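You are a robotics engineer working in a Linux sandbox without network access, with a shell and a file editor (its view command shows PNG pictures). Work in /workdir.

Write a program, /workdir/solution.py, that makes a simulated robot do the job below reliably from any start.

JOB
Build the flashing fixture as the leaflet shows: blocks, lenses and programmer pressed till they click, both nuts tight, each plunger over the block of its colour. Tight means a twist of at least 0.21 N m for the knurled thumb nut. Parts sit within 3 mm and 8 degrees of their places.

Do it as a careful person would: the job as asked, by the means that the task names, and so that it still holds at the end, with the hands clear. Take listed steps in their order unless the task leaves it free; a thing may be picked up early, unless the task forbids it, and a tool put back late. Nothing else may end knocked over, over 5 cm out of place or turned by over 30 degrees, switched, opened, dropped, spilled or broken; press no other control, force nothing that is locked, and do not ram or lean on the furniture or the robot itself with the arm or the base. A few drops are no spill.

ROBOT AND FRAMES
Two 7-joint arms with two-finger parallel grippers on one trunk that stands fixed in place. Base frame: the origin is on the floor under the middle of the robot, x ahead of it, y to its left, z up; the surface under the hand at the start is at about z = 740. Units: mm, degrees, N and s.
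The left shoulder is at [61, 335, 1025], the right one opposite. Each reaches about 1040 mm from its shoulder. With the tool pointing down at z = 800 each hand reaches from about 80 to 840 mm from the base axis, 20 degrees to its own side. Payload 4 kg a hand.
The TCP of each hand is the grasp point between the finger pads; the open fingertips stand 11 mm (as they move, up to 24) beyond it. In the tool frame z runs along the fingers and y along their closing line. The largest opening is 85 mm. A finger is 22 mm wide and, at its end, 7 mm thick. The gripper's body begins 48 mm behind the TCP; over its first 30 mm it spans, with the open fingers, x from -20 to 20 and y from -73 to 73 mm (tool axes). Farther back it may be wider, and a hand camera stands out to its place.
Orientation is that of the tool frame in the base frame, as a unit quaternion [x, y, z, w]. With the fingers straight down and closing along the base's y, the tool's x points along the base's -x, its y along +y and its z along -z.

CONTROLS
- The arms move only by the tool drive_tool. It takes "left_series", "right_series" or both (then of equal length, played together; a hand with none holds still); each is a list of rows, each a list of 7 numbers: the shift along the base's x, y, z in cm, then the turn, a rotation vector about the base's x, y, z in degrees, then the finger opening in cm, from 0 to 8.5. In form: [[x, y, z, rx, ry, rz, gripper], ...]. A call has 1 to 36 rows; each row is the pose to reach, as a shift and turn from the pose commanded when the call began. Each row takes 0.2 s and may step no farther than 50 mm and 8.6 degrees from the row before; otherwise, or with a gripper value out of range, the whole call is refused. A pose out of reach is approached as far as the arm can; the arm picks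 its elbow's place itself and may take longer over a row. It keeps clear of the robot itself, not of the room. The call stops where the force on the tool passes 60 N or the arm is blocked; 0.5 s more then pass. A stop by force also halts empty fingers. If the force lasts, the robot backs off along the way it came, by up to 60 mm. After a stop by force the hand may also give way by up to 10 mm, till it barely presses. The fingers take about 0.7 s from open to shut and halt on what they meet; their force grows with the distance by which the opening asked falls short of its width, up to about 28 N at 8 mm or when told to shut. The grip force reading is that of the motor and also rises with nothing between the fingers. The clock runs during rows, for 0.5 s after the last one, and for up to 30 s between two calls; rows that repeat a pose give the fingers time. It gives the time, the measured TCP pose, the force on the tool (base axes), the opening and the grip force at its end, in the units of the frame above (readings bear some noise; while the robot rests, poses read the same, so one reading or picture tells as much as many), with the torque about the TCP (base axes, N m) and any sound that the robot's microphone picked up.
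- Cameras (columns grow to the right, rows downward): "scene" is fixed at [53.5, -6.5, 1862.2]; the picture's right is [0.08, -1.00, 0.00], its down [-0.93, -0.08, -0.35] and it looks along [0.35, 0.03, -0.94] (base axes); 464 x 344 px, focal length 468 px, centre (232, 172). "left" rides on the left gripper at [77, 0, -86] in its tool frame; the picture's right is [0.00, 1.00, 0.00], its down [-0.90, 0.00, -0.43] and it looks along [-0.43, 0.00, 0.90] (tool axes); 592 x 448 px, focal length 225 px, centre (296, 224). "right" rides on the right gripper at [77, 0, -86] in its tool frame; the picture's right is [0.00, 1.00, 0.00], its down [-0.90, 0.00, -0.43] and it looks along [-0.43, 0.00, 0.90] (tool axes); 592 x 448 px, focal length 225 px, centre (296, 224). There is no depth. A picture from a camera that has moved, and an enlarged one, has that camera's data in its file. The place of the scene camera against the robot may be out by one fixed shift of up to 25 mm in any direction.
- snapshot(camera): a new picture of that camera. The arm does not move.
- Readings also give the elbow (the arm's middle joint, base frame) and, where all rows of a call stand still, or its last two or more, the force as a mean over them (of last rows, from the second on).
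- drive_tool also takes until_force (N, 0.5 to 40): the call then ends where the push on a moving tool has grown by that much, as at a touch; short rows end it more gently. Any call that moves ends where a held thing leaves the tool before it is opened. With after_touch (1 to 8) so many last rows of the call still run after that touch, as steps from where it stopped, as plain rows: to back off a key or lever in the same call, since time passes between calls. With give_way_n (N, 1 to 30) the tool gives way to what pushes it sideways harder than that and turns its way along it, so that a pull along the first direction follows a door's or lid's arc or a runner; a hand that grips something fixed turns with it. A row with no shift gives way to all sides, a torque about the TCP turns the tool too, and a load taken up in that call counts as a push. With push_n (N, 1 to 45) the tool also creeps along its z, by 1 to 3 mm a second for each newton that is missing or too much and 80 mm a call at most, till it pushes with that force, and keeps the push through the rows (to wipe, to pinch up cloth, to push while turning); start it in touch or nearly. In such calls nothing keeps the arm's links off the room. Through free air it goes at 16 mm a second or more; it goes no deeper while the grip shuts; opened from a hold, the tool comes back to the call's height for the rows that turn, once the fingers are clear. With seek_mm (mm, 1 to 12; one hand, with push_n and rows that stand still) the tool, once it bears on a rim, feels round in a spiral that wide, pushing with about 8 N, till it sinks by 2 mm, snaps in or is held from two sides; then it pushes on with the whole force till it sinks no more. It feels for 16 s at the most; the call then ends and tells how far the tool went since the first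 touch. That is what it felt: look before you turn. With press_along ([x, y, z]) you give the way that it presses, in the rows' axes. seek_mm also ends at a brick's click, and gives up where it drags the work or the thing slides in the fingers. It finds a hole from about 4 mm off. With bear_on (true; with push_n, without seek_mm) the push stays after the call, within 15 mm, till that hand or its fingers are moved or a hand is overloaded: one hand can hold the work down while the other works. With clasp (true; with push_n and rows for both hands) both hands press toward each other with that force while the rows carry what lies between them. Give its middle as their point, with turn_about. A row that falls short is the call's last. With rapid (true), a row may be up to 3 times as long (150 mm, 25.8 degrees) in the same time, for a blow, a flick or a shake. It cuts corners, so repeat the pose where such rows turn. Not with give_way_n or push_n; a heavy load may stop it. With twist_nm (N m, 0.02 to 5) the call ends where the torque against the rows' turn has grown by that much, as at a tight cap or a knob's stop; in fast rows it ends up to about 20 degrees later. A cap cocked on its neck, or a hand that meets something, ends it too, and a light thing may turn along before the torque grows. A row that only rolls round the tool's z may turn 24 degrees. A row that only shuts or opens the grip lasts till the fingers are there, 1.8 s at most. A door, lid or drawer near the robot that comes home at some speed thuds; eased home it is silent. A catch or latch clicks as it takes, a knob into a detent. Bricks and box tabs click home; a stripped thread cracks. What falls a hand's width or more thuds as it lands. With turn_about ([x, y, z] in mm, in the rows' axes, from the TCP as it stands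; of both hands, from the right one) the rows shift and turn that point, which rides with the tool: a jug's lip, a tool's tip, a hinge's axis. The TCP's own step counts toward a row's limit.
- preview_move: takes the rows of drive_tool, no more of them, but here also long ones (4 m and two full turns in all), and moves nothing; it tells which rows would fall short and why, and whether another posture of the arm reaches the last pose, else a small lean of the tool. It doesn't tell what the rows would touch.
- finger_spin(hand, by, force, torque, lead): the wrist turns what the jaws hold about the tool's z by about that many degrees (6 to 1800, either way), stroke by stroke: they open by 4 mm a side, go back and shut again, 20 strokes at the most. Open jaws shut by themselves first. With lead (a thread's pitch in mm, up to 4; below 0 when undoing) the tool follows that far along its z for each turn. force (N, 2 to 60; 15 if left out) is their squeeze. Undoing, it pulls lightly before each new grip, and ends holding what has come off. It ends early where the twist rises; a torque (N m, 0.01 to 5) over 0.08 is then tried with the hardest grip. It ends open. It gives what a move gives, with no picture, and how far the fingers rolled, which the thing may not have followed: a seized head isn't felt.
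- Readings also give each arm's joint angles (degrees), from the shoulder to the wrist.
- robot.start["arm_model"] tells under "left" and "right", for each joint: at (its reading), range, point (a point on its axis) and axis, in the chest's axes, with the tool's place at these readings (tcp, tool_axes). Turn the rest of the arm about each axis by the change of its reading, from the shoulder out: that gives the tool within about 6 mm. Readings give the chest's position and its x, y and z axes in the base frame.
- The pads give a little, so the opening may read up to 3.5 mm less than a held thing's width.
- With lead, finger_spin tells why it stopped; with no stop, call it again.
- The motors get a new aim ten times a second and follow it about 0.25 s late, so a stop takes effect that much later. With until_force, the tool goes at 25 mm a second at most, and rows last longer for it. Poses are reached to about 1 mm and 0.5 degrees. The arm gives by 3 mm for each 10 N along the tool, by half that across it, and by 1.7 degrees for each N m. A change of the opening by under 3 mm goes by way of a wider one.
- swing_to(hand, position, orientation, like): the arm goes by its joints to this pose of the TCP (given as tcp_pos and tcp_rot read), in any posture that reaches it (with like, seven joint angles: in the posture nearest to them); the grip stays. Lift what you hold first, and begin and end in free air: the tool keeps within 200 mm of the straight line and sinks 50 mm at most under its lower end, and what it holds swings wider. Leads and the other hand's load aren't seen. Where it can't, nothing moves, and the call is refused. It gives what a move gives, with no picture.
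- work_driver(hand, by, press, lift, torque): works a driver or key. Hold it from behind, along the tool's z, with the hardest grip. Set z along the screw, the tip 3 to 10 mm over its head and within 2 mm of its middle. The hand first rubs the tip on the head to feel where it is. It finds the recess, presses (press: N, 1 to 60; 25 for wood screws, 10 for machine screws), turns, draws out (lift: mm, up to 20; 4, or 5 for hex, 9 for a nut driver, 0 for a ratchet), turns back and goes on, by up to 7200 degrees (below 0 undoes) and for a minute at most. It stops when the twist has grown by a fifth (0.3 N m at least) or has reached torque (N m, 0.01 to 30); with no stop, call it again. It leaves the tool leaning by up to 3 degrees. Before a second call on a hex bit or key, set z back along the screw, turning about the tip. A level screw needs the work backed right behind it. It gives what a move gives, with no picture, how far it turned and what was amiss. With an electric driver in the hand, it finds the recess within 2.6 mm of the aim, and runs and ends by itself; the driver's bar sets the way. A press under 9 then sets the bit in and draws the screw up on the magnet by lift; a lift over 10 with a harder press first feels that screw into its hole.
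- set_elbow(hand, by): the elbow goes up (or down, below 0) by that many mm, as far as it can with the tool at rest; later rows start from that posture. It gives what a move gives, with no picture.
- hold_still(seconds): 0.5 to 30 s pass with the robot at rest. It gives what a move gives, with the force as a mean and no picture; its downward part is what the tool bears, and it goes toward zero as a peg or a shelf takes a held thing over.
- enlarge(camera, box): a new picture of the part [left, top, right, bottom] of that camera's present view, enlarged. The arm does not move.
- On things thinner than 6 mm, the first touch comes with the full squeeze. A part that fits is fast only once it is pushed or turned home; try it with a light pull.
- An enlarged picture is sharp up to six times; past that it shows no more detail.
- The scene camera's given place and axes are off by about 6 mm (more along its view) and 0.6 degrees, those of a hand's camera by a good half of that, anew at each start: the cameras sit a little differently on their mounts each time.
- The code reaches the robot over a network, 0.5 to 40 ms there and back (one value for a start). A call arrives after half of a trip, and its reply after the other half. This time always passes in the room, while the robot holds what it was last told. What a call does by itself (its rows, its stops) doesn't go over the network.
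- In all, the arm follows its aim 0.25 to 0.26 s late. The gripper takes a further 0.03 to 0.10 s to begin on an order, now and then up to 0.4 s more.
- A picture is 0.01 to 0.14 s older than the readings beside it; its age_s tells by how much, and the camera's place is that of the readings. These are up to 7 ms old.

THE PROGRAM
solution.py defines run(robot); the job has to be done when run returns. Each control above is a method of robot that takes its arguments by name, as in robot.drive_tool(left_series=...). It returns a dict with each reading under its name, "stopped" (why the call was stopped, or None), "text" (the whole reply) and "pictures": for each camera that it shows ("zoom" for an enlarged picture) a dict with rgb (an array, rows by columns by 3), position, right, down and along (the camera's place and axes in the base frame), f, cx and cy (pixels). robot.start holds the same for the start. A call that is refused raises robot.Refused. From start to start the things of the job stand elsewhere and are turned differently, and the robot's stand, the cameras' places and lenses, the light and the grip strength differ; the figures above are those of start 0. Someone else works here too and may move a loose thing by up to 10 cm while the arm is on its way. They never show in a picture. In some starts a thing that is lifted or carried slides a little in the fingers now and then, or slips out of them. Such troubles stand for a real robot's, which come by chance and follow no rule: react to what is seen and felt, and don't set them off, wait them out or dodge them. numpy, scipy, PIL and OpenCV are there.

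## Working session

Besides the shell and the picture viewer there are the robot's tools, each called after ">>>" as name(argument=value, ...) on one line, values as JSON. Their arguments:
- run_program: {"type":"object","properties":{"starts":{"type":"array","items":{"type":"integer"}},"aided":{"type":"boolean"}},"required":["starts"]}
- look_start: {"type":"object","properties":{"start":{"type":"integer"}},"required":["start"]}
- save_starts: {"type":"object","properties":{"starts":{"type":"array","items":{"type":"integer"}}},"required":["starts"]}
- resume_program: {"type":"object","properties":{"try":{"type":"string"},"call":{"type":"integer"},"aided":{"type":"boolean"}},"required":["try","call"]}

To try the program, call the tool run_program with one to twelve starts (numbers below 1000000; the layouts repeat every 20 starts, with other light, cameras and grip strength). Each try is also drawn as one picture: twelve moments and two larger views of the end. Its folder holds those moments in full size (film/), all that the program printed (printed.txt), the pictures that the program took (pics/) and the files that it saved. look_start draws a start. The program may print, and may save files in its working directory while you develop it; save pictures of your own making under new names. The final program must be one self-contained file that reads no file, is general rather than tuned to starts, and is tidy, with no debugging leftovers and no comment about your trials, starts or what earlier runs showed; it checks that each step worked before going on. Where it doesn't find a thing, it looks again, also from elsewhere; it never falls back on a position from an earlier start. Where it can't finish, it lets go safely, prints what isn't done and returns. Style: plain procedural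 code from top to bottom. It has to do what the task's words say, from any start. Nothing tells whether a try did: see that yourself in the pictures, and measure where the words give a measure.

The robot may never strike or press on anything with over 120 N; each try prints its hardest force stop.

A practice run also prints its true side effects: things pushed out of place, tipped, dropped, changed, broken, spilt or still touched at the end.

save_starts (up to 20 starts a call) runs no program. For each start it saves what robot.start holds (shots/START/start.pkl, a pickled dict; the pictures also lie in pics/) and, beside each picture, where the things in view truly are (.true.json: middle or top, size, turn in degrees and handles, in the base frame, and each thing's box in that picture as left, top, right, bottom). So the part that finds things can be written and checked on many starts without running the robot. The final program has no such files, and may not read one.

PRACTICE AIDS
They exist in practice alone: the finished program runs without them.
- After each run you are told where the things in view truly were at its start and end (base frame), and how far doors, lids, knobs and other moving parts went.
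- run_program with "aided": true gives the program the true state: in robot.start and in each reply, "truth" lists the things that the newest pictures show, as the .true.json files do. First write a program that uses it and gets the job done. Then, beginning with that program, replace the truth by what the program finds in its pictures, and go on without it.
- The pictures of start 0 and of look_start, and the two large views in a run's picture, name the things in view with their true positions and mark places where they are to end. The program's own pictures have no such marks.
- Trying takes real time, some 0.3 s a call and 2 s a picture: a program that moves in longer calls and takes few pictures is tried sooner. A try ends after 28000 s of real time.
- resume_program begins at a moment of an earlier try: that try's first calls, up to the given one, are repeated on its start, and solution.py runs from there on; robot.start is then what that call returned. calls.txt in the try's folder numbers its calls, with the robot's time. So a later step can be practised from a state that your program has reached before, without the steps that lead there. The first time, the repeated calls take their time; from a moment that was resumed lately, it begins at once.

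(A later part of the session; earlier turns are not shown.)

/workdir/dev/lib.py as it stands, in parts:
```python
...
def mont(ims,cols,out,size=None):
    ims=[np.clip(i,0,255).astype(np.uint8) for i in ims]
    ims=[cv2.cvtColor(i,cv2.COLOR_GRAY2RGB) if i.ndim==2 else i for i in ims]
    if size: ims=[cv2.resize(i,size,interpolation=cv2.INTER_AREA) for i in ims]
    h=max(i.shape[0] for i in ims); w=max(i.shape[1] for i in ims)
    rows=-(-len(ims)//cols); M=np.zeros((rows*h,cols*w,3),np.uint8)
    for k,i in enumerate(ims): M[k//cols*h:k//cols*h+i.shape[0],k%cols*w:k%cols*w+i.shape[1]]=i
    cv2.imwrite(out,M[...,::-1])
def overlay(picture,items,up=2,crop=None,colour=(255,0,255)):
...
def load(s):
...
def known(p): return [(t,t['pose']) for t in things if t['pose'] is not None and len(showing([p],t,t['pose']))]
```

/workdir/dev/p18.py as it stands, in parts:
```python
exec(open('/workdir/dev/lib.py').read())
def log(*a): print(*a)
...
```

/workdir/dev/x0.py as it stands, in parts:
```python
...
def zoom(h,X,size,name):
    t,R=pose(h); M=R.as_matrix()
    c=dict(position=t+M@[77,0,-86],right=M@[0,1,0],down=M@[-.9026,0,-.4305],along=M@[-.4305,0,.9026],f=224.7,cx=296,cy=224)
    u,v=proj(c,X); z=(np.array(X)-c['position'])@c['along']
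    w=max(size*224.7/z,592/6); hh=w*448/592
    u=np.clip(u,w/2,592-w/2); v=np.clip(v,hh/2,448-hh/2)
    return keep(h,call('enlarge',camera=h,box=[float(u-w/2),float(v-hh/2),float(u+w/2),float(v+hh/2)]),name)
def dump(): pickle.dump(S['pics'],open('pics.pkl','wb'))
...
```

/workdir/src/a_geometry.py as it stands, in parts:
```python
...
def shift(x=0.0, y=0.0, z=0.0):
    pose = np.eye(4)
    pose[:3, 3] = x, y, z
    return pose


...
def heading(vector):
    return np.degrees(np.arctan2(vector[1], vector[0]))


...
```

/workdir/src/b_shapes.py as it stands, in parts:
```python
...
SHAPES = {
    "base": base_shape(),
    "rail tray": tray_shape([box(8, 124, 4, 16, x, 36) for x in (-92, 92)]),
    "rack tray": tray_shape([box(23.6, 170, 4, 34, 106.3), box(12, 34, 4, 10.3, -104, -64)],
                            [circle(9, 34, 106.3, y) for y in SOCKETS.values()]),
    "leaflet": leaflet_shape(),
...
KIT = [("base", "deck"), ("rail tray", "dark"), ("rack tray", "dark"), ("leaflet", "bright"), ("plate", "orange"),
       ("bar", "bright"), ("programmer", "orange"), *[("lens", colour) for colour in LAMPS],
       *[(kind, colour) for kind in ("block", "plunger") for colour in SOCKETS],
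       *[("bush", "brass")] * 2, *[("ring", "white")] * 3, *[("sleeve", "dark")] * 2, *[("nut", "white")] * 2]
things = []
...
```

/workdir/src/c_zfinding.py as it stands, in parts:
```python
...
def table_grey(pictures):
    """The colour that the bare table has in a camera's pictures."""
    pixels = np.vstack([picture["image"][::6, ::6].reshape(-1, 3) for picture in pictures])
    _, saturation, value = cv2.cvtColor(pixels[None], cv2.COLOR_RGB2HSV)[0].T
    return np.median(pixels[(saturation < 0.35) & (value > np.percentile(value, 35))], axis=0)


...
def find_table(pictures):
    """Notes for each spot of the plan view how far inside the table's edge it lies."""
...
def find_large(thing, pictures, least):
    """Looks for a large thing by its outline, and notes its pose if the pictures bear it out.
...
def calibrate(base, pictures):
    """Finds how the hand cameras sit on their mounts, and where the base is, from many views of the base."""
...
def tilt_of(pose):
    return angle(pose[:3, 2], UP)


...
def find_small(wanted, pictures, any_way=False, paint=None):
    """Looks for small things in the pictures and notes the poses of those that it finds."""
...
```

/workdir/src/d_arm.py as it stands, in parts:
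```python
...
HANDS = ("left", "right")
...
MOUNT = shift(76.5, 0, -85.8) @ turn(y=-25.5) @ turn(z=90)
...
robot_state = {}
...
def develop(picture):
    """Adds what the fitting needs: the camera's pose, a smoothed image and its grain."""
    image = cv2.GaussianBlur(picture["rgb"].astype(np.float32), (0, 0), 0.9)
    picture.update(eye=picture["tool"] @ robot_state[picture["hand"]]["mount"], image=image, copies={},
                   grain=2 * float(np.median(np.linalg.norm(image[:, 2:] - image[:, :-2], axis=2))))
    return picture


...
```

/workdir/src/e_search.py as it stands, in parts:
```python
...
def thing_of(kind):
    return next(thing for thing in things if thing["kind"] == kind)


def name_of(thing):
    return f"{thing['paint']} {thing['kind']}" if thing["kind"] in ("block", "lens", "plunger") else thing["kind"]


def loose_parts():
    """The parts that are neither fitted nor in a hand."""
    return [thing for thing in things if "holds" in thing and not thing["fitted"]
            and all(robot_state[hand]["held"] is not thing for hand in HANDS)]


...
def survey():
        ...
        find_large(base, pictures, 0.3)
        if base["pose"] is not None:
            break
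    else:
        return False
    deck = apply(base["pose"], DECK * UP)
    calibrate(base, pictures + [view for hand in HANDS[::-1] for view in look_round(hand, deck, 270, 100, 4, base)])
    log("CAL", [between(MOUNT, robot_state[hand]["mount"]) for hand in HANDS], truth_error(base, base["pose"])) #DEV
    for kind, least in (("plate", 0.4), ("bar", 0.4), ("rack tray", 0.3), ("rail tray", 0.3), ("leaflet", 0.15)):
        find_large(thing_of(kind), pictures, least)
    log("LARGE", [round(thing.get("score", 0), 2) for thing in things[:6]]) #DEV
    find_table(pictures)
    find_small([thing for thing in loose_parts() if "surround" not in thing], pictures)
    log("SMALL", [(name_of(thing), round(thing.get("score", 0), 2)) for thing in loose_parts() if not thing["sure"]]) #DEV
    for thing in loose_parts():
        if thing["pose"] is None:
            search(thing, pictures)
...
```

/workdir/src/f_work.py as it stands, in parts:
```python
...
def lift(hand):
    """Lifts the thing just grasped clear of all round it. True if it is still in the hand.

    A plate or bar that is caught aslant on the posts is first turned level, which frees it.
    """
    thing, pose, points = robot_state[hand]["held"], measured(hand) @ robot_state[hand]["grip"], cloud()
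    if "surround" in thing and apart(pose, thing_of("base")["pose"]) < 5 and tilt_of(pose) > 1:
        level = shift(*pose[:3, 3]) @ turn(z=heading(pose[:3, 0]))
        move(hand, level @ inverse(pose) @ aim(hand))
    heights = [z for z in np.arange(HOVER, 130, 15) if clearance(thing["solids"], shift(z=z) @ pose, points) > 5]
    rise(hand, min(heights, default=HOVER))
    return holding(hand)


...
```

View /workdir/runs/027_start528/film.png

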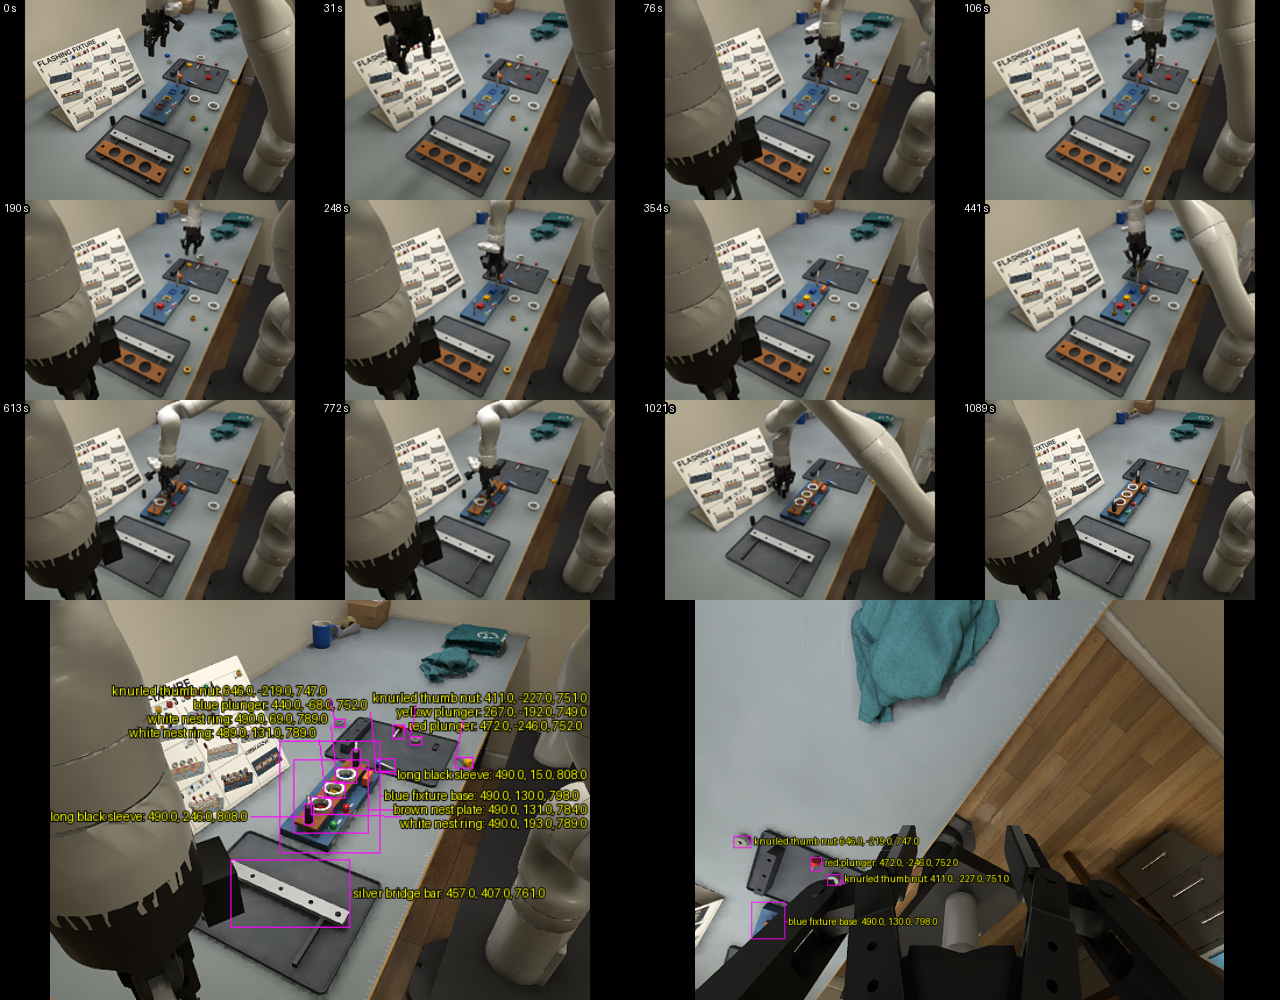

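```bash
cd /workdir; cat dev/hooks.py; cat dev/res306.py; cat dev/lib.py; cat build.py
```

```text
import pickle as _pickle, time as _time
np.set_printoptions(precision=2, suppress=True, linewidth=200)
_LOG = open('log.txt', 'w'); _T0 = _time.time(); _N = [0, 0]
LIMIT = 6000
def probe(*a): pass
def log(*a): print(*a, file=_LOG, flush=True)
_call = call
def call(control, **kw):
    if _time.time() - _T0 > LIMIT: raise RuntimeError('LIMIT')
    try: r = _call(control, **kw)
    except Exception as e:
        log('  !', control, repr(e)[:300]); raise
    _N[0] += 1
    h = kw.get('hand') or kw.get('camera') or ('left' if 'left_series' in kw else 'right')
    if control in ('enlarge', 'snapshot', 'hold_still'): return r
    extra = [f'{k}: {v}' for k, v in r.items() if not k.startswith(('left_', 'right_', 'left j', 'right j', 'chest')) and k not in ('clock', 'stopped', 'text', 'pictures', 'truth', 'arm_model')]
    opts = {k: (len(v) if k.endswith('series') else v) for k, v in kw.items() if k != 'hand'}
    if h + '_tcp_pos' in r:
        log(f"  #{_N[0]} {r['clock']} [{_time.time()-_T0:.0f}] {control[:5]} {opts} {r[h+'_tcp_pos']} F{r[h+'_force']} T{r[h+'_torque'][2]} g{r[h+'_finger_gap']}/{r[h+'_grip_force']} j{[round(a) for a in r[h+'_joint angles']]}", *[e[:260] for e in extra])
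    else: log(f'  #{_N[0]}', control, opts, r['text'][:300].replace('\n', ' | '))
    return r
_take = take_picture
def take_picture(hand, *a, **k):
    p = _take(hand, *a, **k); _N[1] += 1; p['id'] = _N[1]
    q = {k: p[k] for k in ('hand', 'tool', 'f', 'centre', 'rgb', 'gap', 'id')}
    q['rgb'] = cv2.imencode('.jpg', p['rgb'][..., ::-1], [cv2.IMWRITE_JPEG_QUALITY, 97, cv2.IMWRITE_JPEG_SAMPLING_FACTOR, cv2.IMWRITE_JPEG_SAMPLING_FACTOR_444])[1]
    q['mount'] = robot_state[hand]['mount']; q['call'] = _N[0]
    q['poses'] = [t['pose'] for t in things]; q['grey'] = robot_state[hand].get('grey')
    q['held'] = next((i for i, t in enumerate(things) if t is robot_state[hand]['held']), None); q['grip'] = robot_state[hand]['grip']
    with open('pics.pkl', 'ab') as f: _pickle.dump(q, f)
    log(f'  pic {_N[1]} (call {_N[0]})')
    return p
_TRUTH = [[]]
_call2 = call
def call(control, **kw):
    r = _call2(control, **kw)
    if r.get('truth'): _TRUTH[0] = r['truth']
    return r
_CENTRE = dict(plunger=-12, block=12.5, ring=8, nut=7.5, bush=8, sleeve=20, programmer=15, plate=4, bar=5, base=58, lens=8)
def truth_error(t, pose):
    c = [x for x in _TRUTH[0] if t['kind'] in x['name'] and (t['paint'] not in SOCKETS or t['paint'] in x['name'])]
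    if not c: return None
    p = apply(pose, (0, 0, _CENTRE[t['kind']]))
    x = min(c, key=lambda x: np.linalg.norm(p - x['centre']))
    return 'T%s yaw %.1f/%s tilt %.1f/%s' % ((p - x['centre']).round(1), heading(pose[:3, 0]), x.get('yaw'), angle(pose[:3, 2], UP), x.get('tilt'))
def dump_state(n):
    log('DONE', 20 - n, 'call', _N[0], 'clock', robot_state['reading'].get('clock'), 'MB', __import__('resource').getrusage(0).ru_maxrss // 1024)
    keep = ('pose', 'fitted', 'sure', 'places', 'score')
    S = dict(call=_N[0], left=n, things=[{k: t[k] for k in keep if k in t} for t in things],
             arms={h: {k: v for k, v in robot_state[h].items() if k not in ('held', 'grip')} for h in HANDS},
             table=np.packbits(robot_state['table'] > 0))
    _pickle.dump(S, open(f'state{20 - n}.pkl', 'wb'))

LIMIT = 3000
def survey():
    S = _pickle.loads(bytes.fromhex(_HEX))
    for t, s in zip(things, S['things']): t.update(s)
    for h in HANDS: robot_state[h].update({k: S['arms'][h][k] for k in ('mount', 'grey', 'lens')}, gap=float(reading(h, 'finger_gap')))
    shape = (len(np.arange(*PLAN[1], PLAN_STEP)), len(np.arange(*PLAN[0], PLAN_STEP)))
    robot_state['table'] = cv2.distanceTransform(np.unpackbits(S['table'])[:shape[0] * shape[1]].reshape(shape), cv2.DIST_L2, 5) * PLAN_STEP
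    lose(thing_of('plate'), [np.array([538., 180, 874])], 'has slipped out')
    return True
_seats = seats
def seats(): return _seats()[8:10]
_connect = connect
def connect(robot):
    S = _pickle.loads(bytes.fromhex(_HEX))
    r = robot.hold_still(seconds=0.5)
    robot_state.update(robot=robot, reading=r, heard="")
    things[:] = [dict(SHAPES[kind], kind=kind, paint=paint, pose=None, fitted=False, sure=False, places=[]) for kind, paint in KIT]
    for h in HANDS: robot_state[h] = dict(S['arms'][h], aim=measured(h), samples=1, held=None, grip=None, failed=[])
import glob, pickle, sys, time, json, os
exec(''.join(open(f).read() for f in sorted(glob.glob('/workdir/src/*.py'))))
np.set_printoptions(precision=2, suppress=True, linewidth=200)
def load_pics(d):
    out=[]
    with open(os.path.join(d,'pics.pkl'),'rb') as f:
        while True:
            try: out.append(pickle.load(f))
            except EOFError: return out
            if out[-1]['rgb'].ndim<3: out[-1]['rgb']=np.ascontiguousarray(cv2.imdecode(out[-1]['rgb'],1)[...,::-1])
def mont(ims,cols,out,size=None):
    ims=[np.clip(i,0,255).astype(np.uint8) for i in ims]
    ims=[cv2.cvtColor(i,cv2.COLOR_GRAY2RGB) if i.ndim==2 else i for i in ims]
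    if size: ims=[cv2.resize(i,size,interpolation=cv2.INTER_AREA) for i in ims]
    h=max(i.shape[0] for i in ims); w=max(i.shape[1] for i in ims)
    rows=-(-len(ims)//cols); M=np.zeros((rows*h,cols*w,3),np.uint8)
    for k,i in enumerate(ims): M[k//cols*h:k//cols*h+i.shape[0],k%cols*w:k%cols*w+i.shape[1]]=i
    cv2.imwrite(out,M[...,::-1])
def overlay(picture,items,up=2,crop=None,colour=(255,0,255)):
    im=cv2.resize(picture['rgb'],None,fx=up,fy=up,interpolation=cv2.INTER_CUBIC)
    allp=[]
    for shape,pose in items:
        _,px,_,_=drawn(shape,pose,picture); allp.append(px)
        for u,v in (px+.5)*up-.5: 
            if 0<=round(v)<im.shape[0] and 0<=round(u)<im.shape[1]: im[round(v),round(u)]=colour
            if up>1 and 0<=round(v)<im.shape[0]-1 and 0<=round(u)<im.shape[1]-1: im[round(v):round(v)+2,round(u):round(u)+2]=colour
    if crop:
        px=np.vstack(allp)
        if len(px):
            c=((px.min(0)+px.max(0))/2*up).astype(int); 
            im=cv2.getRectSubPix(im,(crop,crop),(float(c[0]),float(c[1])))
    return im
def load(s):
    d=(glob.glob(f'/workdir/runs/01[01]_start{s}'))[0]
    P=load_pics(d); T=pickle.load(open(d+'/truth.pkl','rb'))
    cal=pickle.load(open('/workdir/dev/cal.pkl','rb'))[s]
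    for h in HANDS: robot_state[h]=dict(mount=MOUNT@cal[h][1],held=None)
    P=[develop(p) for p in P]
    things[:] = [dict(SHAPES[kind], kind=kind, paint=paint, pose=None, fitted=False) for kind, paint in KIT]
    for h in HANDS: robot_state[h]['grey']=table_grey([p for p in P if p['hand']==h and p['f']<450])
    return P,T,cal
def mosaic(pics,z=744,res=1.5,xr=(170,1050),yr=(-720,760)):
    X,Y=np.meshgrid(np.arange(xr[1],xr[0],-res),np.arange(yr[1],yr[0],-res),indexing='ij')
    pts=np.stack([X,Y,0*X+z],-1); best=np.full(X.shape,1e9); out=np.zeros(X.shape+(3,),np.float32)
    for p in pics:
        px=project(p,pts); ok=(px>2).all(-1)&(px[...,0]<589)&(px[...,1]<430)
        d=np.hypot(X-p['eye'][0,3],Y-p['eye'][1,3]); d[~ok]=1e9
        m=d<best; best[m]=d[m]; out[m]=sample(p['rgb'].astype(np.float32),px)[m]
    return out
def load_run(d):
    P=load_pics(d)
    things[:] = [dict(SHAPES[kind], kind=kind, paint=paint, pose=None, fitted=False) for kind, paint in KIT]
    for p in P:
        robot_state[p['hand']]=dict(mount=p['mount'],grey=p['grey'],held=None); develop(p)
    return P
def subjects(d):
    P=load_run(d); out={}
    for l in open(d+'/log.txt'):
        if l.startswith('SUBJECT'): _,i,k=l.split(); out.setdefault(int(k),[]).append(P[int(i)-1])
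    return out
def restore(p):
    for t,q in zip(things,p['poses']): t['pose']=q
def log(*a): pass
def truth_error(*a): return None
def load_state(d,k=0):
    d=glob.glob('/workdir/runs/'+d)[0]; P=load_pics(d); S=pickle.load(open(f'{d}/state{k}.pkl','rb'))
    things[:] = [dict(SHAPES[kind], kind=kind, paint=paint, **t) for (kind, paint),t in zip(KIT,S['things'])]
    for h in HANDS: robot_state[h]=dict(S['arms'][h],held=None,grip=None)
    shape=(len(np.arange(*PLAN[1],PLAN_STEP)),len(np.arange(*PLAN[0],PLAN_STEP)))
    robot_state['table']=cv2.distanceTransform(np.unpackbits(S['table'])[:shape[0]*shape[1]].reshape(shape),cv2.DIST_L2,5)*PLAN_STEP
    return [develop(p) for p in P]
def known(p): return [(t,t['pose']) for t in things if t['pose'] is not None and len(showing([p],t,t['pose']))]
import sys,glob,re
src=''.join(open(f).read() for f in sorted(glob.glob('src/*.py')))
if 'final' in sys.argv:
    src=''.join(l for l in src.splitlines(True) if not l.rstrip().endswith('#DEV'))
else:
    src+=open('dev/hooks.py').read()
    for f in sys.argv[1:]: src+='\n'+open(f).read()
open('solution.py','w').write(src)
```

```bash
cd /workdir; tail -5 runs/027_start527/calls.txt; python3 - <<'E'
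import glob,json,numpy as np
for f in sorted(glob.glob('runs/027_start528/pics/*.json')):
    j=json.load(open(f)); print(f.split('/')[-1][:3], np.round(j['position']).astype(int).tolist(), round(j['f']), end=' | ')
print(j)
E
head -120 runs/027_start528/calls.txt | awk '{printf "%s %s %s; ", $1,$2,substr($4,1,5)}'; grep -n "def apart" -A4 src/a_geometry.py
```

```text
670 1230.5 s hold_still
671 1230.5 s enlarge
672 1237.6 s drive_tool
673 1240.3 s drive_tool
674 1241.0 s drive_tool
000 [443, 162, 1108] 225 | 000 [376, -302, 1143] 225 | 000 [169, 802, 1367] 355 | 009 [472, 495, 1161] 376 | 013 [415, 120, 1178] 382 | 016 [623, 149, 1182] 381 | 020 [624, 447, 1182] 382 | 023 [786, 438, 1174] 378 | 027 [717, 183, 1154] 377 | 032 [472, -498, 1162] 377 | 036 [414, -115, 1178] 382 | 039 [620, -150, 1180] 378 | 043 [621, -452, 1181] 380 | 046 [784, -437, 1173] 378 | 050 [712, -184, 1152] 376 | 054 [483, 130, 1035] 547 | 058 [310, 100, 968] 544 | 063 [533, 12, 1000] 543 | 066 [397, 208, 1010] 550 | 072 [483, 130, 1034] 544 | 076 [314, 90, 971] 547 | 080 [512, -6, 996] 546 | 084 [605, 199, 996] 544 | 088 [406, -226, 930] 1118 | 092 [411, -225, 863] 1223 | 097 [490, 112, 899] 1087 | 098 [490, 112, 899] 492 | 106 [491, 116, 948] 1348 | 111 [577, -276, 931] 1087 | 115 [573, -273, 862] 1158 | 120 [490, 199, 903] 1031 | 121 [490, 199, 903] 267 | 128 [488, 199, 946] 1348 | 132 [762, -322, 924] 1086 | 136 [762, -320, 860] 1200 | 141 [492, 143, 905] 1072 | 142 [492, 143, 905] 485 | 152 [489, 142, 950] 1348 | 157 [584, -120, 930] 934 | 161 [584, -120, 863] 963 | 165 [446, -31, 902] 875 | 166 [446, -31, 902] 491 | 174 [445, -33, 950] 1191 | 179 [464, -338, 915] 1190 | 183 [466, -336, 852] 1348 | 188 [490, 221, 905] 1292 | 189 [490, 221, 905] 468 | 196 [489, 220, 943] 1348 | 199 [310, 273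, 918] 1217 | 204 [309, 272, 853] 1348 | 208 [493, 279, 906] 1319 | 209 [493, 279, 906] 467 | 216 [495, 280, 940] 1348 | 221 [428, 131, 903] 1068 | 225 [429, 128, 837] 1318 | 232 [345, 175, 1092] 457 | 235 [344, 177, 953] 790 | 238 [357, 71, 924] 788 | 241 [439, 219, 925] 791 | 245 [430, 129, 903] 1074 | 249 [429, 128, 838] 1328 | 253 [587, 230, 967] 1172 | 254 [587, 230, 967] 436 | 263 [586, 230, 940] 882 | 266 [366, 440, 904] 1081 | 270 [365, 441, 836] 1314 | 274 [566, -46, 965] 1160 | 275 [566, -46, 965] 432 | 284 [567, -45, 941] 887 | 287 [533, 476, 926] 265 | 292 [535, 477, 862] 228 | 298 [458, 476, 1091] 233 | 301 [458, 477, 1083] 383 | 304 [411, 606, 1051] 383 | 307 [595, 384, 1040] 385 | 311 [537, 477, 927] 270 | 315 [535, 474, 860] 227 | 319 [490, 54, 974] 227 | 320 [490, 54, 974] 276 | 329 [490, 54, 949] 282 | 332 [441, 4, 922] 878 | 336 [441, 3, 856] 935 | 340 [547, 137, 917] 857 | 341 [547, 137, 917] 277 | 350 [546, 136, 960] 1101 | 354 [575, -349, 923] 868 | 358 [574, -350, 856] 897 | 362 [544, 192, 918] 825 | 363 [544, 192, 918] 272 | 381 [543, 190, 913] 796 | 382 [543, 190, 913] 261 | 402 [541, 191, 913] 796 | 403 [541, 191, 913] 261 | 423 [545, 187, 912] 796 | 424 [545, 187, 912] 259 | 444 [380, 227, 881] 794 | 452 [338, 160, 964] 662 | 455 [239, 169, 937] 661 | 458 [397, 80, 938] 658 | 462 [330, 1, 922] 871 | 466 [334, 0, 856] 929 | 470 [545, 80, 917] 852 | 471 [545, 80, 917] 274 | 480 [543, 79, 961] 1088 | 484 [370, 232, 918] 840 | 488 [369, 230, 855] 887 | 492 [548, 119, 920] 812 | 493 [548, 119, 920] 269 | 501 [548, 120, 962] 1067 | 505 [676, 111, 935] 1026 | 510 [679, 114, 872] 1045 | 514 [568, 242, 998] 949 | 515 [568, 242, 998] 519 | 523 [568, 243, 985] 1061 | 526 [700, 365, 937] 1034 | 530 [702, 364, 872] 1053 | 534 [555, -26, 1004] 956 | 535 [555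, -26, 1004] 535 | 543 [555, -27, 983] 1047 | {'position': [554.6, -26.7, 982.7], 'right': [-0.5483, -0.8363, -0.0028], 'down': [-0.7537, 0.4926, 0.435], 'along': [-0.3624, 0.2406, -0.9004], 'f': 1047.4, 'cx': 294.1, 'cy': 233.6, 'age_s': 0.051}
1 0.9 drive; 2 8.9 swing; 3 9.6 drive; 4 17.3 swing; 5 20.1 drive; 6 21.1 hold_; 7 21.1 enlar; 8 24.0 drive; 9 25.0 hold_; 10 25.0 enlar; 11 27.4 drive; 12 28.4 hold_; 13 28.4 enlar; 14 31.1 drive; 15 32.1 hold_; 16 32.1 enlar; 17 34.3 drive; 18 35.3 hold_; 19 35.3 enlar; 20 37.9 drive; 21 38.9 hold_; 22 38.9 enlar; 23 43.5 drive; 24 46.3 drive; 25 47.3 hold_; 26 47.3 enlar; 27 50.4 drive; 28 51.4 hold_; 29 51.4 enlar; 30 53.7 drive; 31 54.7 hold_; 32 54.7 enlar; 33 57.5 drive; 34 58.5 hold_; 35 58.5 enlar; 36 60.6 drive; 37 61.6 hold_; 38 61.6 enlar; 39 64.2 drive; 40 65.2 hold_; 41 65.2 enlar; 42 75.9 drive; 43 76.9 hold_; 44 76.9 enlar; 45 81.9 drive; 46 82.9 hold_; 47 82.9 enlar; 48 86.3 drive; 49 88.9 set_e; 50 89.9 hold_; 51 89.9 enlar; 52 92.8 drive; 53 93.8 hold_; 54 93.8 enlar; 55 100.3 drive; 56 105.4 drive; 57 106.4 hold_; 58 106.4 enlar; 59 111.6 drive; 60 112.6 hold_; 61 112.6 enlar; 62 115.2 drive; 63 117.0 set_e; 64 118.0 hold_; 65 118.0 enlar; 66 120.8 drive; 67 121.8 hold_; 68 121.8 enlar; 69 155.3 drive; 70 156.3 hold_; 71 156.3 enlar; 72 159.7 drive; 73 161.0 drive; 74 162.0 hold_; 75 162.0 enlar; 76 163.3 drive; 77 167.2 drive; 78 168.2 hold_; 79 168.2 enlar; 80 168.3 enlar; 81 169.1 drive; 82 170.0 drive; 83 173.9 drive; 84 175.0 drive; 85 176.3 drive; 86 177.3 hold_; 87 177.3 enlar; 88 185.0 drive; 89 190.0 drive; 90 191.0 hold_; 91 191.0 enlar; 92 194.3 drive; 93 195.5 drive; 94 196.5 hold_; 95 196.5 enlar; 96 197.8 drive; 97 204.1 drive; 98 205.1 hold_; 99 205.1 enlar; 100 205.1 enlar; 101 205.9 drive; 102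 206.8 drive; 103 211.0 drive; 104 212.3 drive; 105 213.6 drive; 106 214.6 hold_; 107 214.6 enlar; 108 220.6 drive; 109 221.6 hold_; 110 221.6 enlar; 111 225.0 drive; 112 226.3 drive; 113 227.3 hold_; 114 227.3 enlar; 115 228.6 drive; 116 234.5 drive; 117 235.5 hold_; 118 235.5 enlar; 119 235.5 enlar; 120 236.3 drive; 57:def apart(a, b):
58-    """Horizontal distance between two poses."""
59-    return np.linalg.norm(a[:2, 3] - b[:2, 3])
60-
61-
```

```bash
cd /workdir; cat > dev/replay.py <<'E'
exec(open('/workdir/dev/lib.py').read())
def saved(run, n, hand, gap=85.):
    f=glob.glob(f'/workdir/runs/{run}/pics/{n:03d}_zoom.json')[0]; z=json.load(open(f))
    axes=Rotation.from_matrix(np.array([z['right'],z['down'],z['along']]).T).as_matrix()
    eye=shift(*z['position']); eye[:3,:3]=axes
    return develop(dict(hand=hand,tool=eye@inverse(MOUNT),f=z['f'],centre=np.array([z['cx'],z['cy']])-.5,rgb=np.ascontiguousarray(cv2.imread(f[:-4]+'png')[...,::-1]),gap=gap))
def numbers(run): return sorted(int(os.path.basename(f)[:3]) for f in glob.glob(f'/workdir/runs/{run}/pics/*_zoom.json'))
def replay_survey(run):
    things[:] = [dict(SHAPES[kind], kind=kind, paint=paint, pose=None, fitted=False, sure=False, places=[]) for kind, paint in KIT]
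    for h,s in zip(HANDS,(1,-1)): robot_state[h]=dict(mount=MOUNT,held=None,grip=None,failed=[],shoulder=np.array([61.,335*s,1025]),gap=85.)
    N=numbers(run)
    pictures=[saved(run,n,HANDS[i//6]) for i,n in enumerate(N[:12])]
    more=[saved(run,n,HANDS[1-i//4]) for i,n in enumerate(N[12:20])]
    base=thing_of('base')
    for hand in HANDS: robot_state[hand]['grey']=table_grey([p for p in pictures if p['hand']==hand])
    find_large(thing_of("leaflet"), pictures, 0.15); find_large(base, pictures, 0.3)
    calibrate(base,pictures+more)
    for kind, least in (("plate", 0.4), ("bar", 0.4), ("rack tray", 0.3), ("rail tray", 0.3), ("leaflet", 0.15)):
        find_large(thing_of(kind), pictures, least)
    find_table(pictures)
    find_small([thing for thing in loose_parts() if "surround" not in thing], pictures)
    return pictures
def list_things():
    for t in things: print(name_of(t), None if t['pose'] is None else (t['pose'][:3,3].round(1), round(heading(t['pose'][:3,0]),1), round(tilt_of(t['pose']),1), round(t.get('score',0),2), t['sure']))
E
export OMP_NUM_THREADS=1 OPENBLAS_NUM_THREADS=1
cat > dev/t528.py <<'E'
exec(open('/workdir/dev/replay.py').read())
P=replay_survey('027_start528'); list_things()
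pickle.dump(([{k:t[k] for k in ('pose','fitted','sure','places','score') if k in t} for t in things],robot_state),open('/tmp/s528.pkl','wb'))
mont([overlay(p,known(p),1) for p in P[:6]],3,'a.png')
E
time python3 dev/t528.py
```

```text
base (array([490.5, 130.3, 739.7]), np.float64(-90.0), np.float64(0.2), np.float64(1.15), np.True_)
rail tray (array([457.8, 415.1, 739.9]), np.float64(-0.0), np.float64(0.0), np.float64(0.59), np.False_)
rack tray (array([ 457.4, -164.8,  739.9]), np.float64(-0.0), np.float64(0.0), np.float64(0.91), np.True_)
leaflet (array([789.6, 236.2, 740. ]), np.float64(-8.5), np.float64(0.0), np.float64(0.57), np.False_)
plate (array([457.9, 477.2, 755.6]), np.float64(-0.1), np.float64(0.0), np.float64(1.0), np.True_)
bar (array([852.2, 434. , 756. ]), np.float64(-4.8), np.float64(0.0), np.float64(0.91), np.True_)
programmer (array([519.6, -77.7, 743.9]), np.float64(144.2), np.float64(0.0), np.float64(0.95), np.True_)
green lens (array([276.2, 201.6, 740. ]), np.float64(0.0), np.float64(0.0), np.float64(1.0), np.True_)
red lens (array([ 389.2, -326.7,  740. ]), np.float64(0.0), np.float64(0.0), np.float64(1.0), np.True_)
red block (array([ 382.6, -153.8,  743.9]), np.float64(21.1), np.float64(0.0), np.float64(0.89), np.True_)
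yellow block (array([ 522.6, -227.9,  743.9]), np.float64(48.5), np.float64(0.0), np.float64(0.88), np.True_)
blue block (array([ 695. , -283.8,  740. ]), np.float64(62.0), np.float64(0.0), np.float64(0.97), np.True_)
red plunger (array([ 472. , -257.8,  754.6]), np.float64(-95.2), np.float64(79.3), np.float64(0.61), np.False_)
yellow plunger (array([ 257.7, -185.7,  750.7]), np.float64(143.0), np.float64(79.5), np.float64(0.69), np.False_)
blue plunger (array([452.3, -66.7, 754.6]), np.float64(-1.3), np.float64(79.2), np.float64(0.59), np.False_)
bush (array([271.8, 414.5, 740. ]), np.float64(0.0), np.float64(0.0), np.float64(0.99), np.True_)
bush (array([343.9, 173.8, 740. ]), np.float64(-0.0), np.float64(0.0), np.float64(0.97), np.True_)
ring (array([383.5,  53.1, 740. ]), np.float64(0.0), np.float64(0.0), np.float64(0.84), np.True_)
ring (array([289.7,  60.3, 740. ]), np.float64(0.0), np.float64(0.0), np.float64(0.83), np.True_)
ring (array([ 495.6, -354. ,  740. ]), np.float64(-0.0), np.float64(0.0), np.float64(0.83), np.True_)
sleeve (array([624.8, 355.7, 740. ]), np.float64(-0.0), np.float64(0.0), np.float64(0.94), np.True_)
sleeve (array([607.1, 140.8, 740. ]), np.float64(-0.0), np.float64(0.0), np.float64(0.92), np.True_)
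nut (array([ 647. , -218.8,  740. ]), np.float64(0.0), np.float64(0.0), np.float64(0.87), np.True_)
nut (array([ 411.6, -226.7,  743.9]), np.float64(0.0), np.float64(0.0), np.float64(0.83), np.True_)
real	0m41.187s
user	0m40.294s
sys	0m0.677s
```

```bash
cd /workdir; python3 - <<'E'
import glob,json,numpy as np
for f in sorted(glob.glob('runs/027_start520/pics/*zoom.json')):
    j=json.load(open(f)); print(f.split('/')[-1][:3], np.round(j['position']).astype(int).tolist(), round(j['f']), end=' | ')
E
```

```text
009 [471, 494, 1165] 378 | 013 [416, 122, 1173] 377 | 016 [624, 151, 1182] 381 | 020 [621, 451, 1180] 377 | 023 [786, 441, 1174] 378 | 027 [717, 186, 1155] 380 | 032 [474, -495, 1164] 383 | 036 [411, -119, 1174] 373 | 039 [620, -153, 1181] 377 | 043 [620, -450, 1179] 378 | 046 [784, -441, 1174] 379 | 050 [716, -183, 1149] 372 | 054 [442, 32, 1034] 545 | 058 [266, 15, 970] 548 | 063 [423, 170, 998] 552 | 066 [581, 5, 996] 547 | 072 [443, 36, 1036] 547 | 076 [267, 31, 970] 547 | 080 [440, -105, 1000] 546 | 084 [573, 70, 993] 536 | 088 [415, -235, 924] 1034 | 096 [346, -206, 1087] 411 | 099 [306, -295, 966] 671 | 103 [372, -225, 945] 676 | 106 [290, -256, 964] 678 | 110 [274, -366, 930] 1066 | 114 [273, -365, 865] 1161 | 119 [437, 13, 906] 1032 | 120 [437, 13, 906] 479 | 128 [440, 17, 950] 1348 | 133 [635, -161, 922] 1081 | 137 [635, -160, 857] 1182 | 142 [514, 30, 901] 1056 | 143 [514, 30, 901] 270 | 150 [518, 29, 946] 1348 | 155 [308, -76, 922] 1043 | 160 [308, -76, 859] 1134 | 164 [439, -107, 917] 1011 | 165 [439, -107, 917] 508 | 173 [442, -107, 947] 1348 | 177 [491, -500, 925] 910 | 182 [496, -500, 859] 935 | 186 [394, 21, 905] 850 | 187 [394, 21, 905] 487 | 195 [397, 20, 949] 1161 | 200 [497, -206, 919] 1193 | 204 [497, -205, 854] 1348 | 208 [455, 4, 907] 1269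 | 209 [455, 4, 907] 460 | 217 [454, 6, 946] 1349 | 220 [266, -109, 919] 1193 | 224 [262, -105, 854] 1348 | 228 [465, 87, 903] 1258 | 229 [465, 87, 903] 444 | 237 [466, 87, 946] 1348 | 242 [339, 169, 914] 1052 | 246 [342, 170, 850] 1226 | 250 [486, 203, 979] 1088 | 251 [486, 203, 979] 460 | 260 [486, 206, 959] 913 | 264 [449, 530, 917] 1044 | 269 [450, 528, 852] 1176 | 273 [490, -146, 983] 1041 | 274 [490, -146, 983] 459 | 282 [487, -147, 958] 886 | 286 [482, 387, 926] 252 | 290 [481, 388, 861] 227 | 294 [442, -46, 976] 227 | 295 [442, -46, 976] 266 | 304 [439, -45, 951] 269 | 308 [668, -372, 921] 856 | 312 [669, -367, 855] 901 | 317 [494, 147, 917] 826 | 318 [494, 147, 917] 268 | 326 [496, 147, 961] 1074 | 331 [327, -165, 920] 823 | 335 [327, -166, 856] 862 | 339 [502, -14, 918] 790 | 340 [502, -14, 918] 260 | 351 [503, -11, 963] 1039 | 355 [618, -61, 919] 847 | 359 [616, -57, 855] 900 | 363 [496, 18, 916] 822 | 364 [496, 18, 916] 266 | 382 [496, 22, 911] 792 | 383 [496, 22, 911] 258 | 403 [496, 21, 910] 792 | 404 [496, 21, 910] 257 | 423 [496, 20, 910] 794 | 424 [496, 20, 910] 257 | 443 [494, -219, 885] 793 | 451 [424, -242, 966] 662 | 454 [462, -137, 936] 667 | 457 [506, -312, 937] 666 | 461 [463, -310, 924] 836 | 465 [459, -309, 859] 866 | 469 [496, -88, 916] 792 | 470 [496, -88, 916] 258 | 479 [498, -86, 961] 1042 | 484 [255, 190, 938] 1025 | 488 [254, 190, 869] 1008 | 492 [487, 206, 1000] 914 | 493 [487, 206, 1000] 517 | 502 [486, 206, 981] 1025 | 505 [332, 128, 934] 1004 | 509 [334, 128, 871] 1025 | 513 [500, -37, 1001] 931 | 514 [500, -37, 1001] 520 | 522 [503, -40, 984] 1040 | 526 [481, 318, 927] 251 | 530 [484, 318, 864] 227 | 535 [442, -49, 977] 227 | 536 [442, -49, 977] 254 | 544 [441, -47, 1002] 269 | 548 [351, -508, 897] 974 | 552 [353, -506, 835] 1227 | 556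 [513, -216, 870] 1085 | 563 [421, -239, 958] 732 | 566 [459, -143, 927] 725 | 570 [502, -308, 929] 734 | 573 [498, -226, 919] 1008 | 577 [497, -224, 857] 1166 | 581 [487, 206, 981] 1038 | 582 [487, 206, 981] 461 | 649 [397, 209, 1016] 1348 | 652 [344, -385, 880] 950 | 656 [346, -384, 813] 1348 | 661 [532, -210, 845] 1188 | 665 [530, -212, 849] 1190 | 672 [420, -238, 960] 739 | 675 [500, -312, 927] 735 | 679 [403, -336, 932] 730 | 682 [494, -222, 922] 1015 | 686 [496, -224, 857] 1166 | 690 [504, -41, 984] 1036 | 691 [504, -41, 984] 470 | 757 [413, -12, 1019] 1348 | 762 [415, -316, 956] 634 | 765 [356, -410, 949] 646 | 768 [413, -224, 938] 650 | 771 [479, -345, 882] 889 | 775 [477, -349, 820] 1305 | 779 [408, 123, 1018] 1160 | 780 [408, 123, 1018] 277 | 788 [414, 121, 1044] 1049 | 792 [538, -47, 969] 654 | 795 [548, -145, 938] 639 | 798 [597, -10, 953] 644 | 801 [534, -38, 945] 854 | 806 [532, -37, 876] 791 | 810 [354, 124, 889] 730 | 811 [353, 124, 889] 227 | 819 [354, 125, 916] 551 | 822 [329, -309, 965] 654 | 825 [334, -397, 943] 644 | 828 [321, -218, 940] 645 | 831 [357, -424, 839] 779 | 835 [358, -425, 774] 1349 | 839 [421, -18, 1025] 1233 | 840 [421, -18, 1025] 290 | 848 [416, -22, 1044] 1076 | 
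```

View /workdir/a.png

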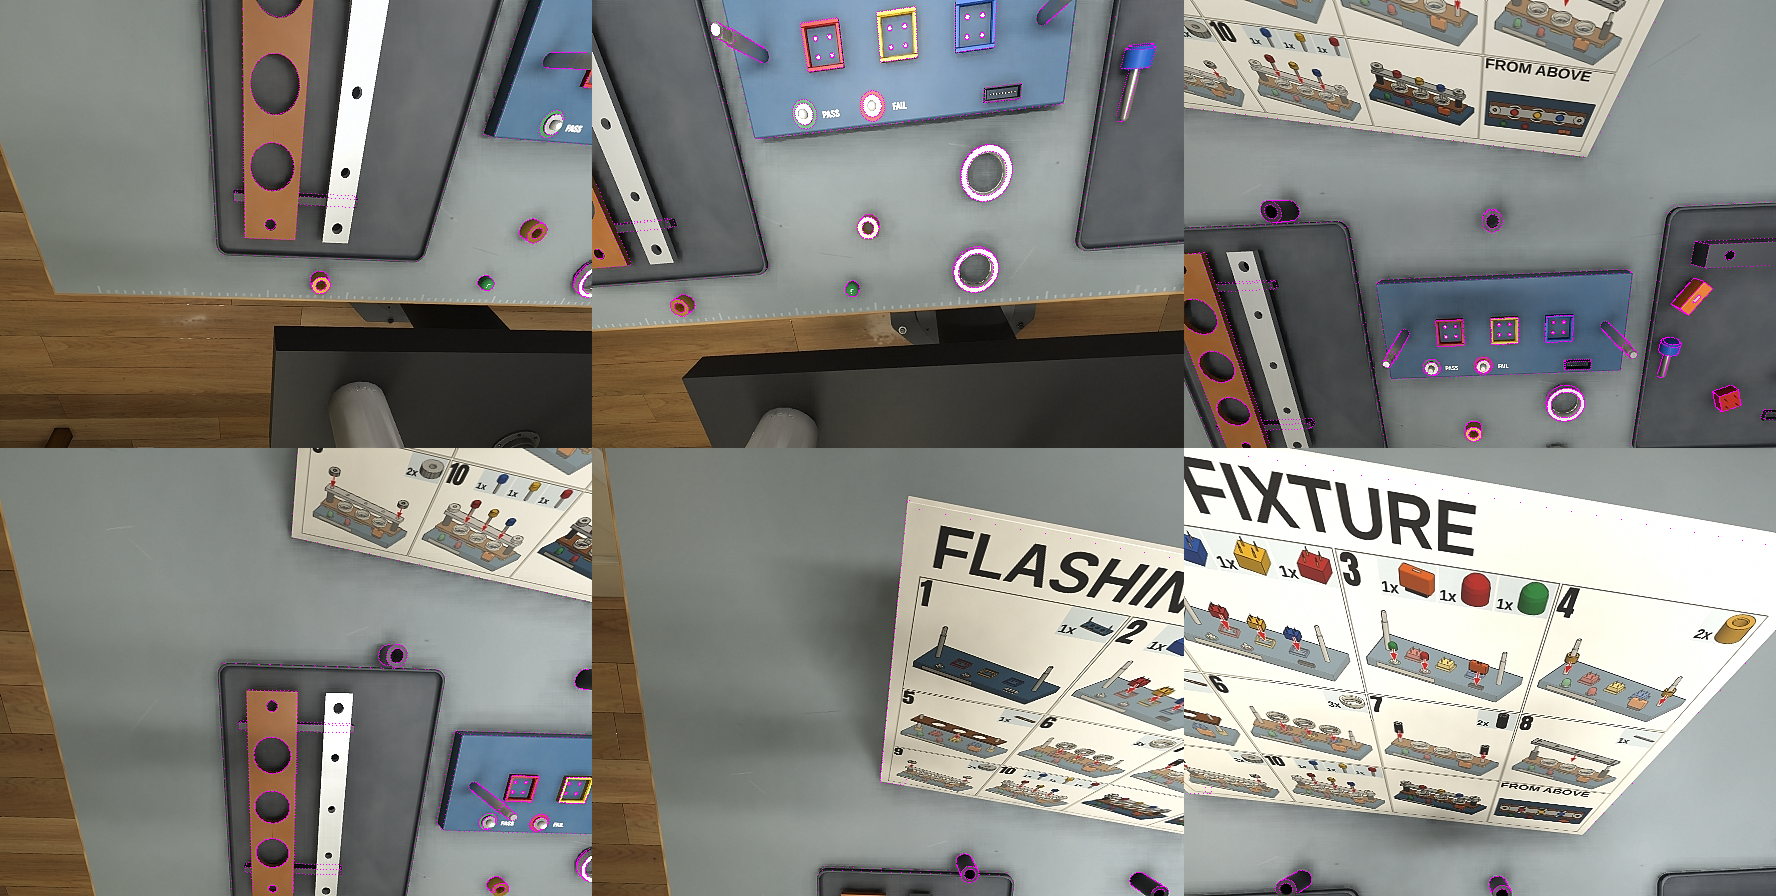

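```bash
cd /workdir; cat > dev/t520.py <<'E'
exec(open('/workdir/dev/lib.py').read())
ims=[]
for n in (304,317,318,326,339,340,351,363,382,403,423,469,470,479,502,522):
    im=cv2.imread(f'runs/027_start520/pics/{n}_zoom.png')[...,::-1].copy(); cv2.putText(im,str(n),(5,30),0,1,(255,255,0),2); ims.append(im)
mont(ims,4,'b.png',(480,363))
E
python3 dev/t520.py; awk 'NR>=280 && NR<=440 {printf "%s %s %s; ", $1,$2,substr($4,1,5)}' runs/027_start520/calls.txt
```

```text
280 512.6 enlar; 281 513.4 drive; 282 514.4 drive; 283 517.5 drive; 284 518.2 drive; 285 519.3 drive; 286 520.6 drive; 287 521.6 hold_; 288 521.6 enlar; 289 530.3 drive; 290 537.9 drive; 291 538.9 hold_; 292 538.9 enlar; 293 542.1 drive; 294 543.7 drive; 295 544.7 hold_; 296 544.7 enlar; 297 546.1 drive; 298 548.2 drive; 299 549.2 hold_; 300 549.2 enlar; 301 549.3 enlar; 302 550.1 drive; 303 551.0 drive; 304 553.5 drive; 305 555.1 drive; 306 563.2 drive; 307 564.0 drive; 308 565.1 drive; 309 566.4 drive; 310 567.4 hold_; 311 567.4 enlar; 312 574.6 drive; 313 580.2 drive; 314 581.2 hold_; 315 581.2 enlar; 316 584.4 drive; 317 585.6 drive; 318 586.6 hold_; 319 586.6 enlar; 320 588.0 drive; 321 590.0 drive; 322 591.0 hold_; 323 591.0 enlar; 324 591.7 enlar; 325 592.5 drive; 326 593.6 drive; 327 596.1 drive; 328 598.2 drive; 329 599.8 drive; 330 609.9 drive; 331 611.6 drive; 332 618.9 drive; 333 620.6 drive; 334 637.8 drive; 335 639.3 drive; 336 649.6 drive; 337 650.5 drive; 338 651.4 drive; 339 652.4 hold_; 340 652.4 enlar; 341 652.5 enlar; 342 653.3 drive; 343 654.3 hold_; 344 655.2 drive; 345 658.3 drive; 346 659.8 drive; 347 665.9 drive; 348 667.4 drive; 349 684.3 drive; 350 685.9 drive; 351 692.3 drive; 352 693.9 drive; 353 711.0 drive; 354 712.2 drive; 355 729.3 drive; 356 730.2 drive; 357 731.2 drive; 358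 732.2 hold_; 359 732.2 enlar; 360 732.2 enlar; 361 733.1 drive; 362 734.1 hold_; 363 735.0 drive; 364 737.6 drive; 365 739.2 drive; 366 745.5 drive; 367 747.1 drive; 368 764.2 drive; 369 765.9 drive; 370 772.6 drive; 371 774.3 drive; 372 781.4 drive; 373 783.0 drive; 374 788.8 drive; 375 789.7 drive; 376 790.7 drive; 377 791.7 hold_; 378 791.7 enlar; 379 791.7 enlar; 380 792.5 drive; 381 793.5 hold_; 382 794.5 drive; 383 797.6 drive; 384 799.2 drive; 385 805.4 drive; 386 807.0 drive; 387 819.8 drive; 388 821.3 drive; 389 828.2 drive; 390 829.9 drive; 391 847.0 drive; 392 848.5 drive; 393 855.8 drive; 394 856.7 drive; 395 860.5 drive; 396 861.5 hold_; 397 861.6 enlar; 398 863.1 drive; 399 865.2 drive; 400 866.5 drive; 401 867.8 drive; 402 869.6 drive; 403 870.6 hold_; 404 870.6 enlar; 405 874.2 drive; 406 875.2 hold_; 407 875.2 enlar; 408 878.0 drive; 409 879.0 hold_; 410 879.0 enlar; 411 887.0 drive; 412 894.8 drive; 413 895.8 hold_; 414 895.8 enlar; 415 899.0 drive; 416 900.6 drive; 417 901.6 hold_; 418 901.6 enlar; 419 902.9 drive; 420 906.6 drive; 421 907.6 hold_; 422 907.6 enlar; 423 907.7 enlar; 424 908.4 drive; 425 909.3 drive; 426 912.4 drive; 427 913.1 drive; 428 914.2 drive; 429 915.5 drive; 430 916.5 hold_; 431 916.6 enlar; 432 924.4 drive; 433 932.2 drive; 434 933.1 drive; 435 934.1 hold_; 436 934.1 enlar; 437 937.4 drive; 438 938.7 drive; 439 939.7 hold_; 440 939.7 enlar; 
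```

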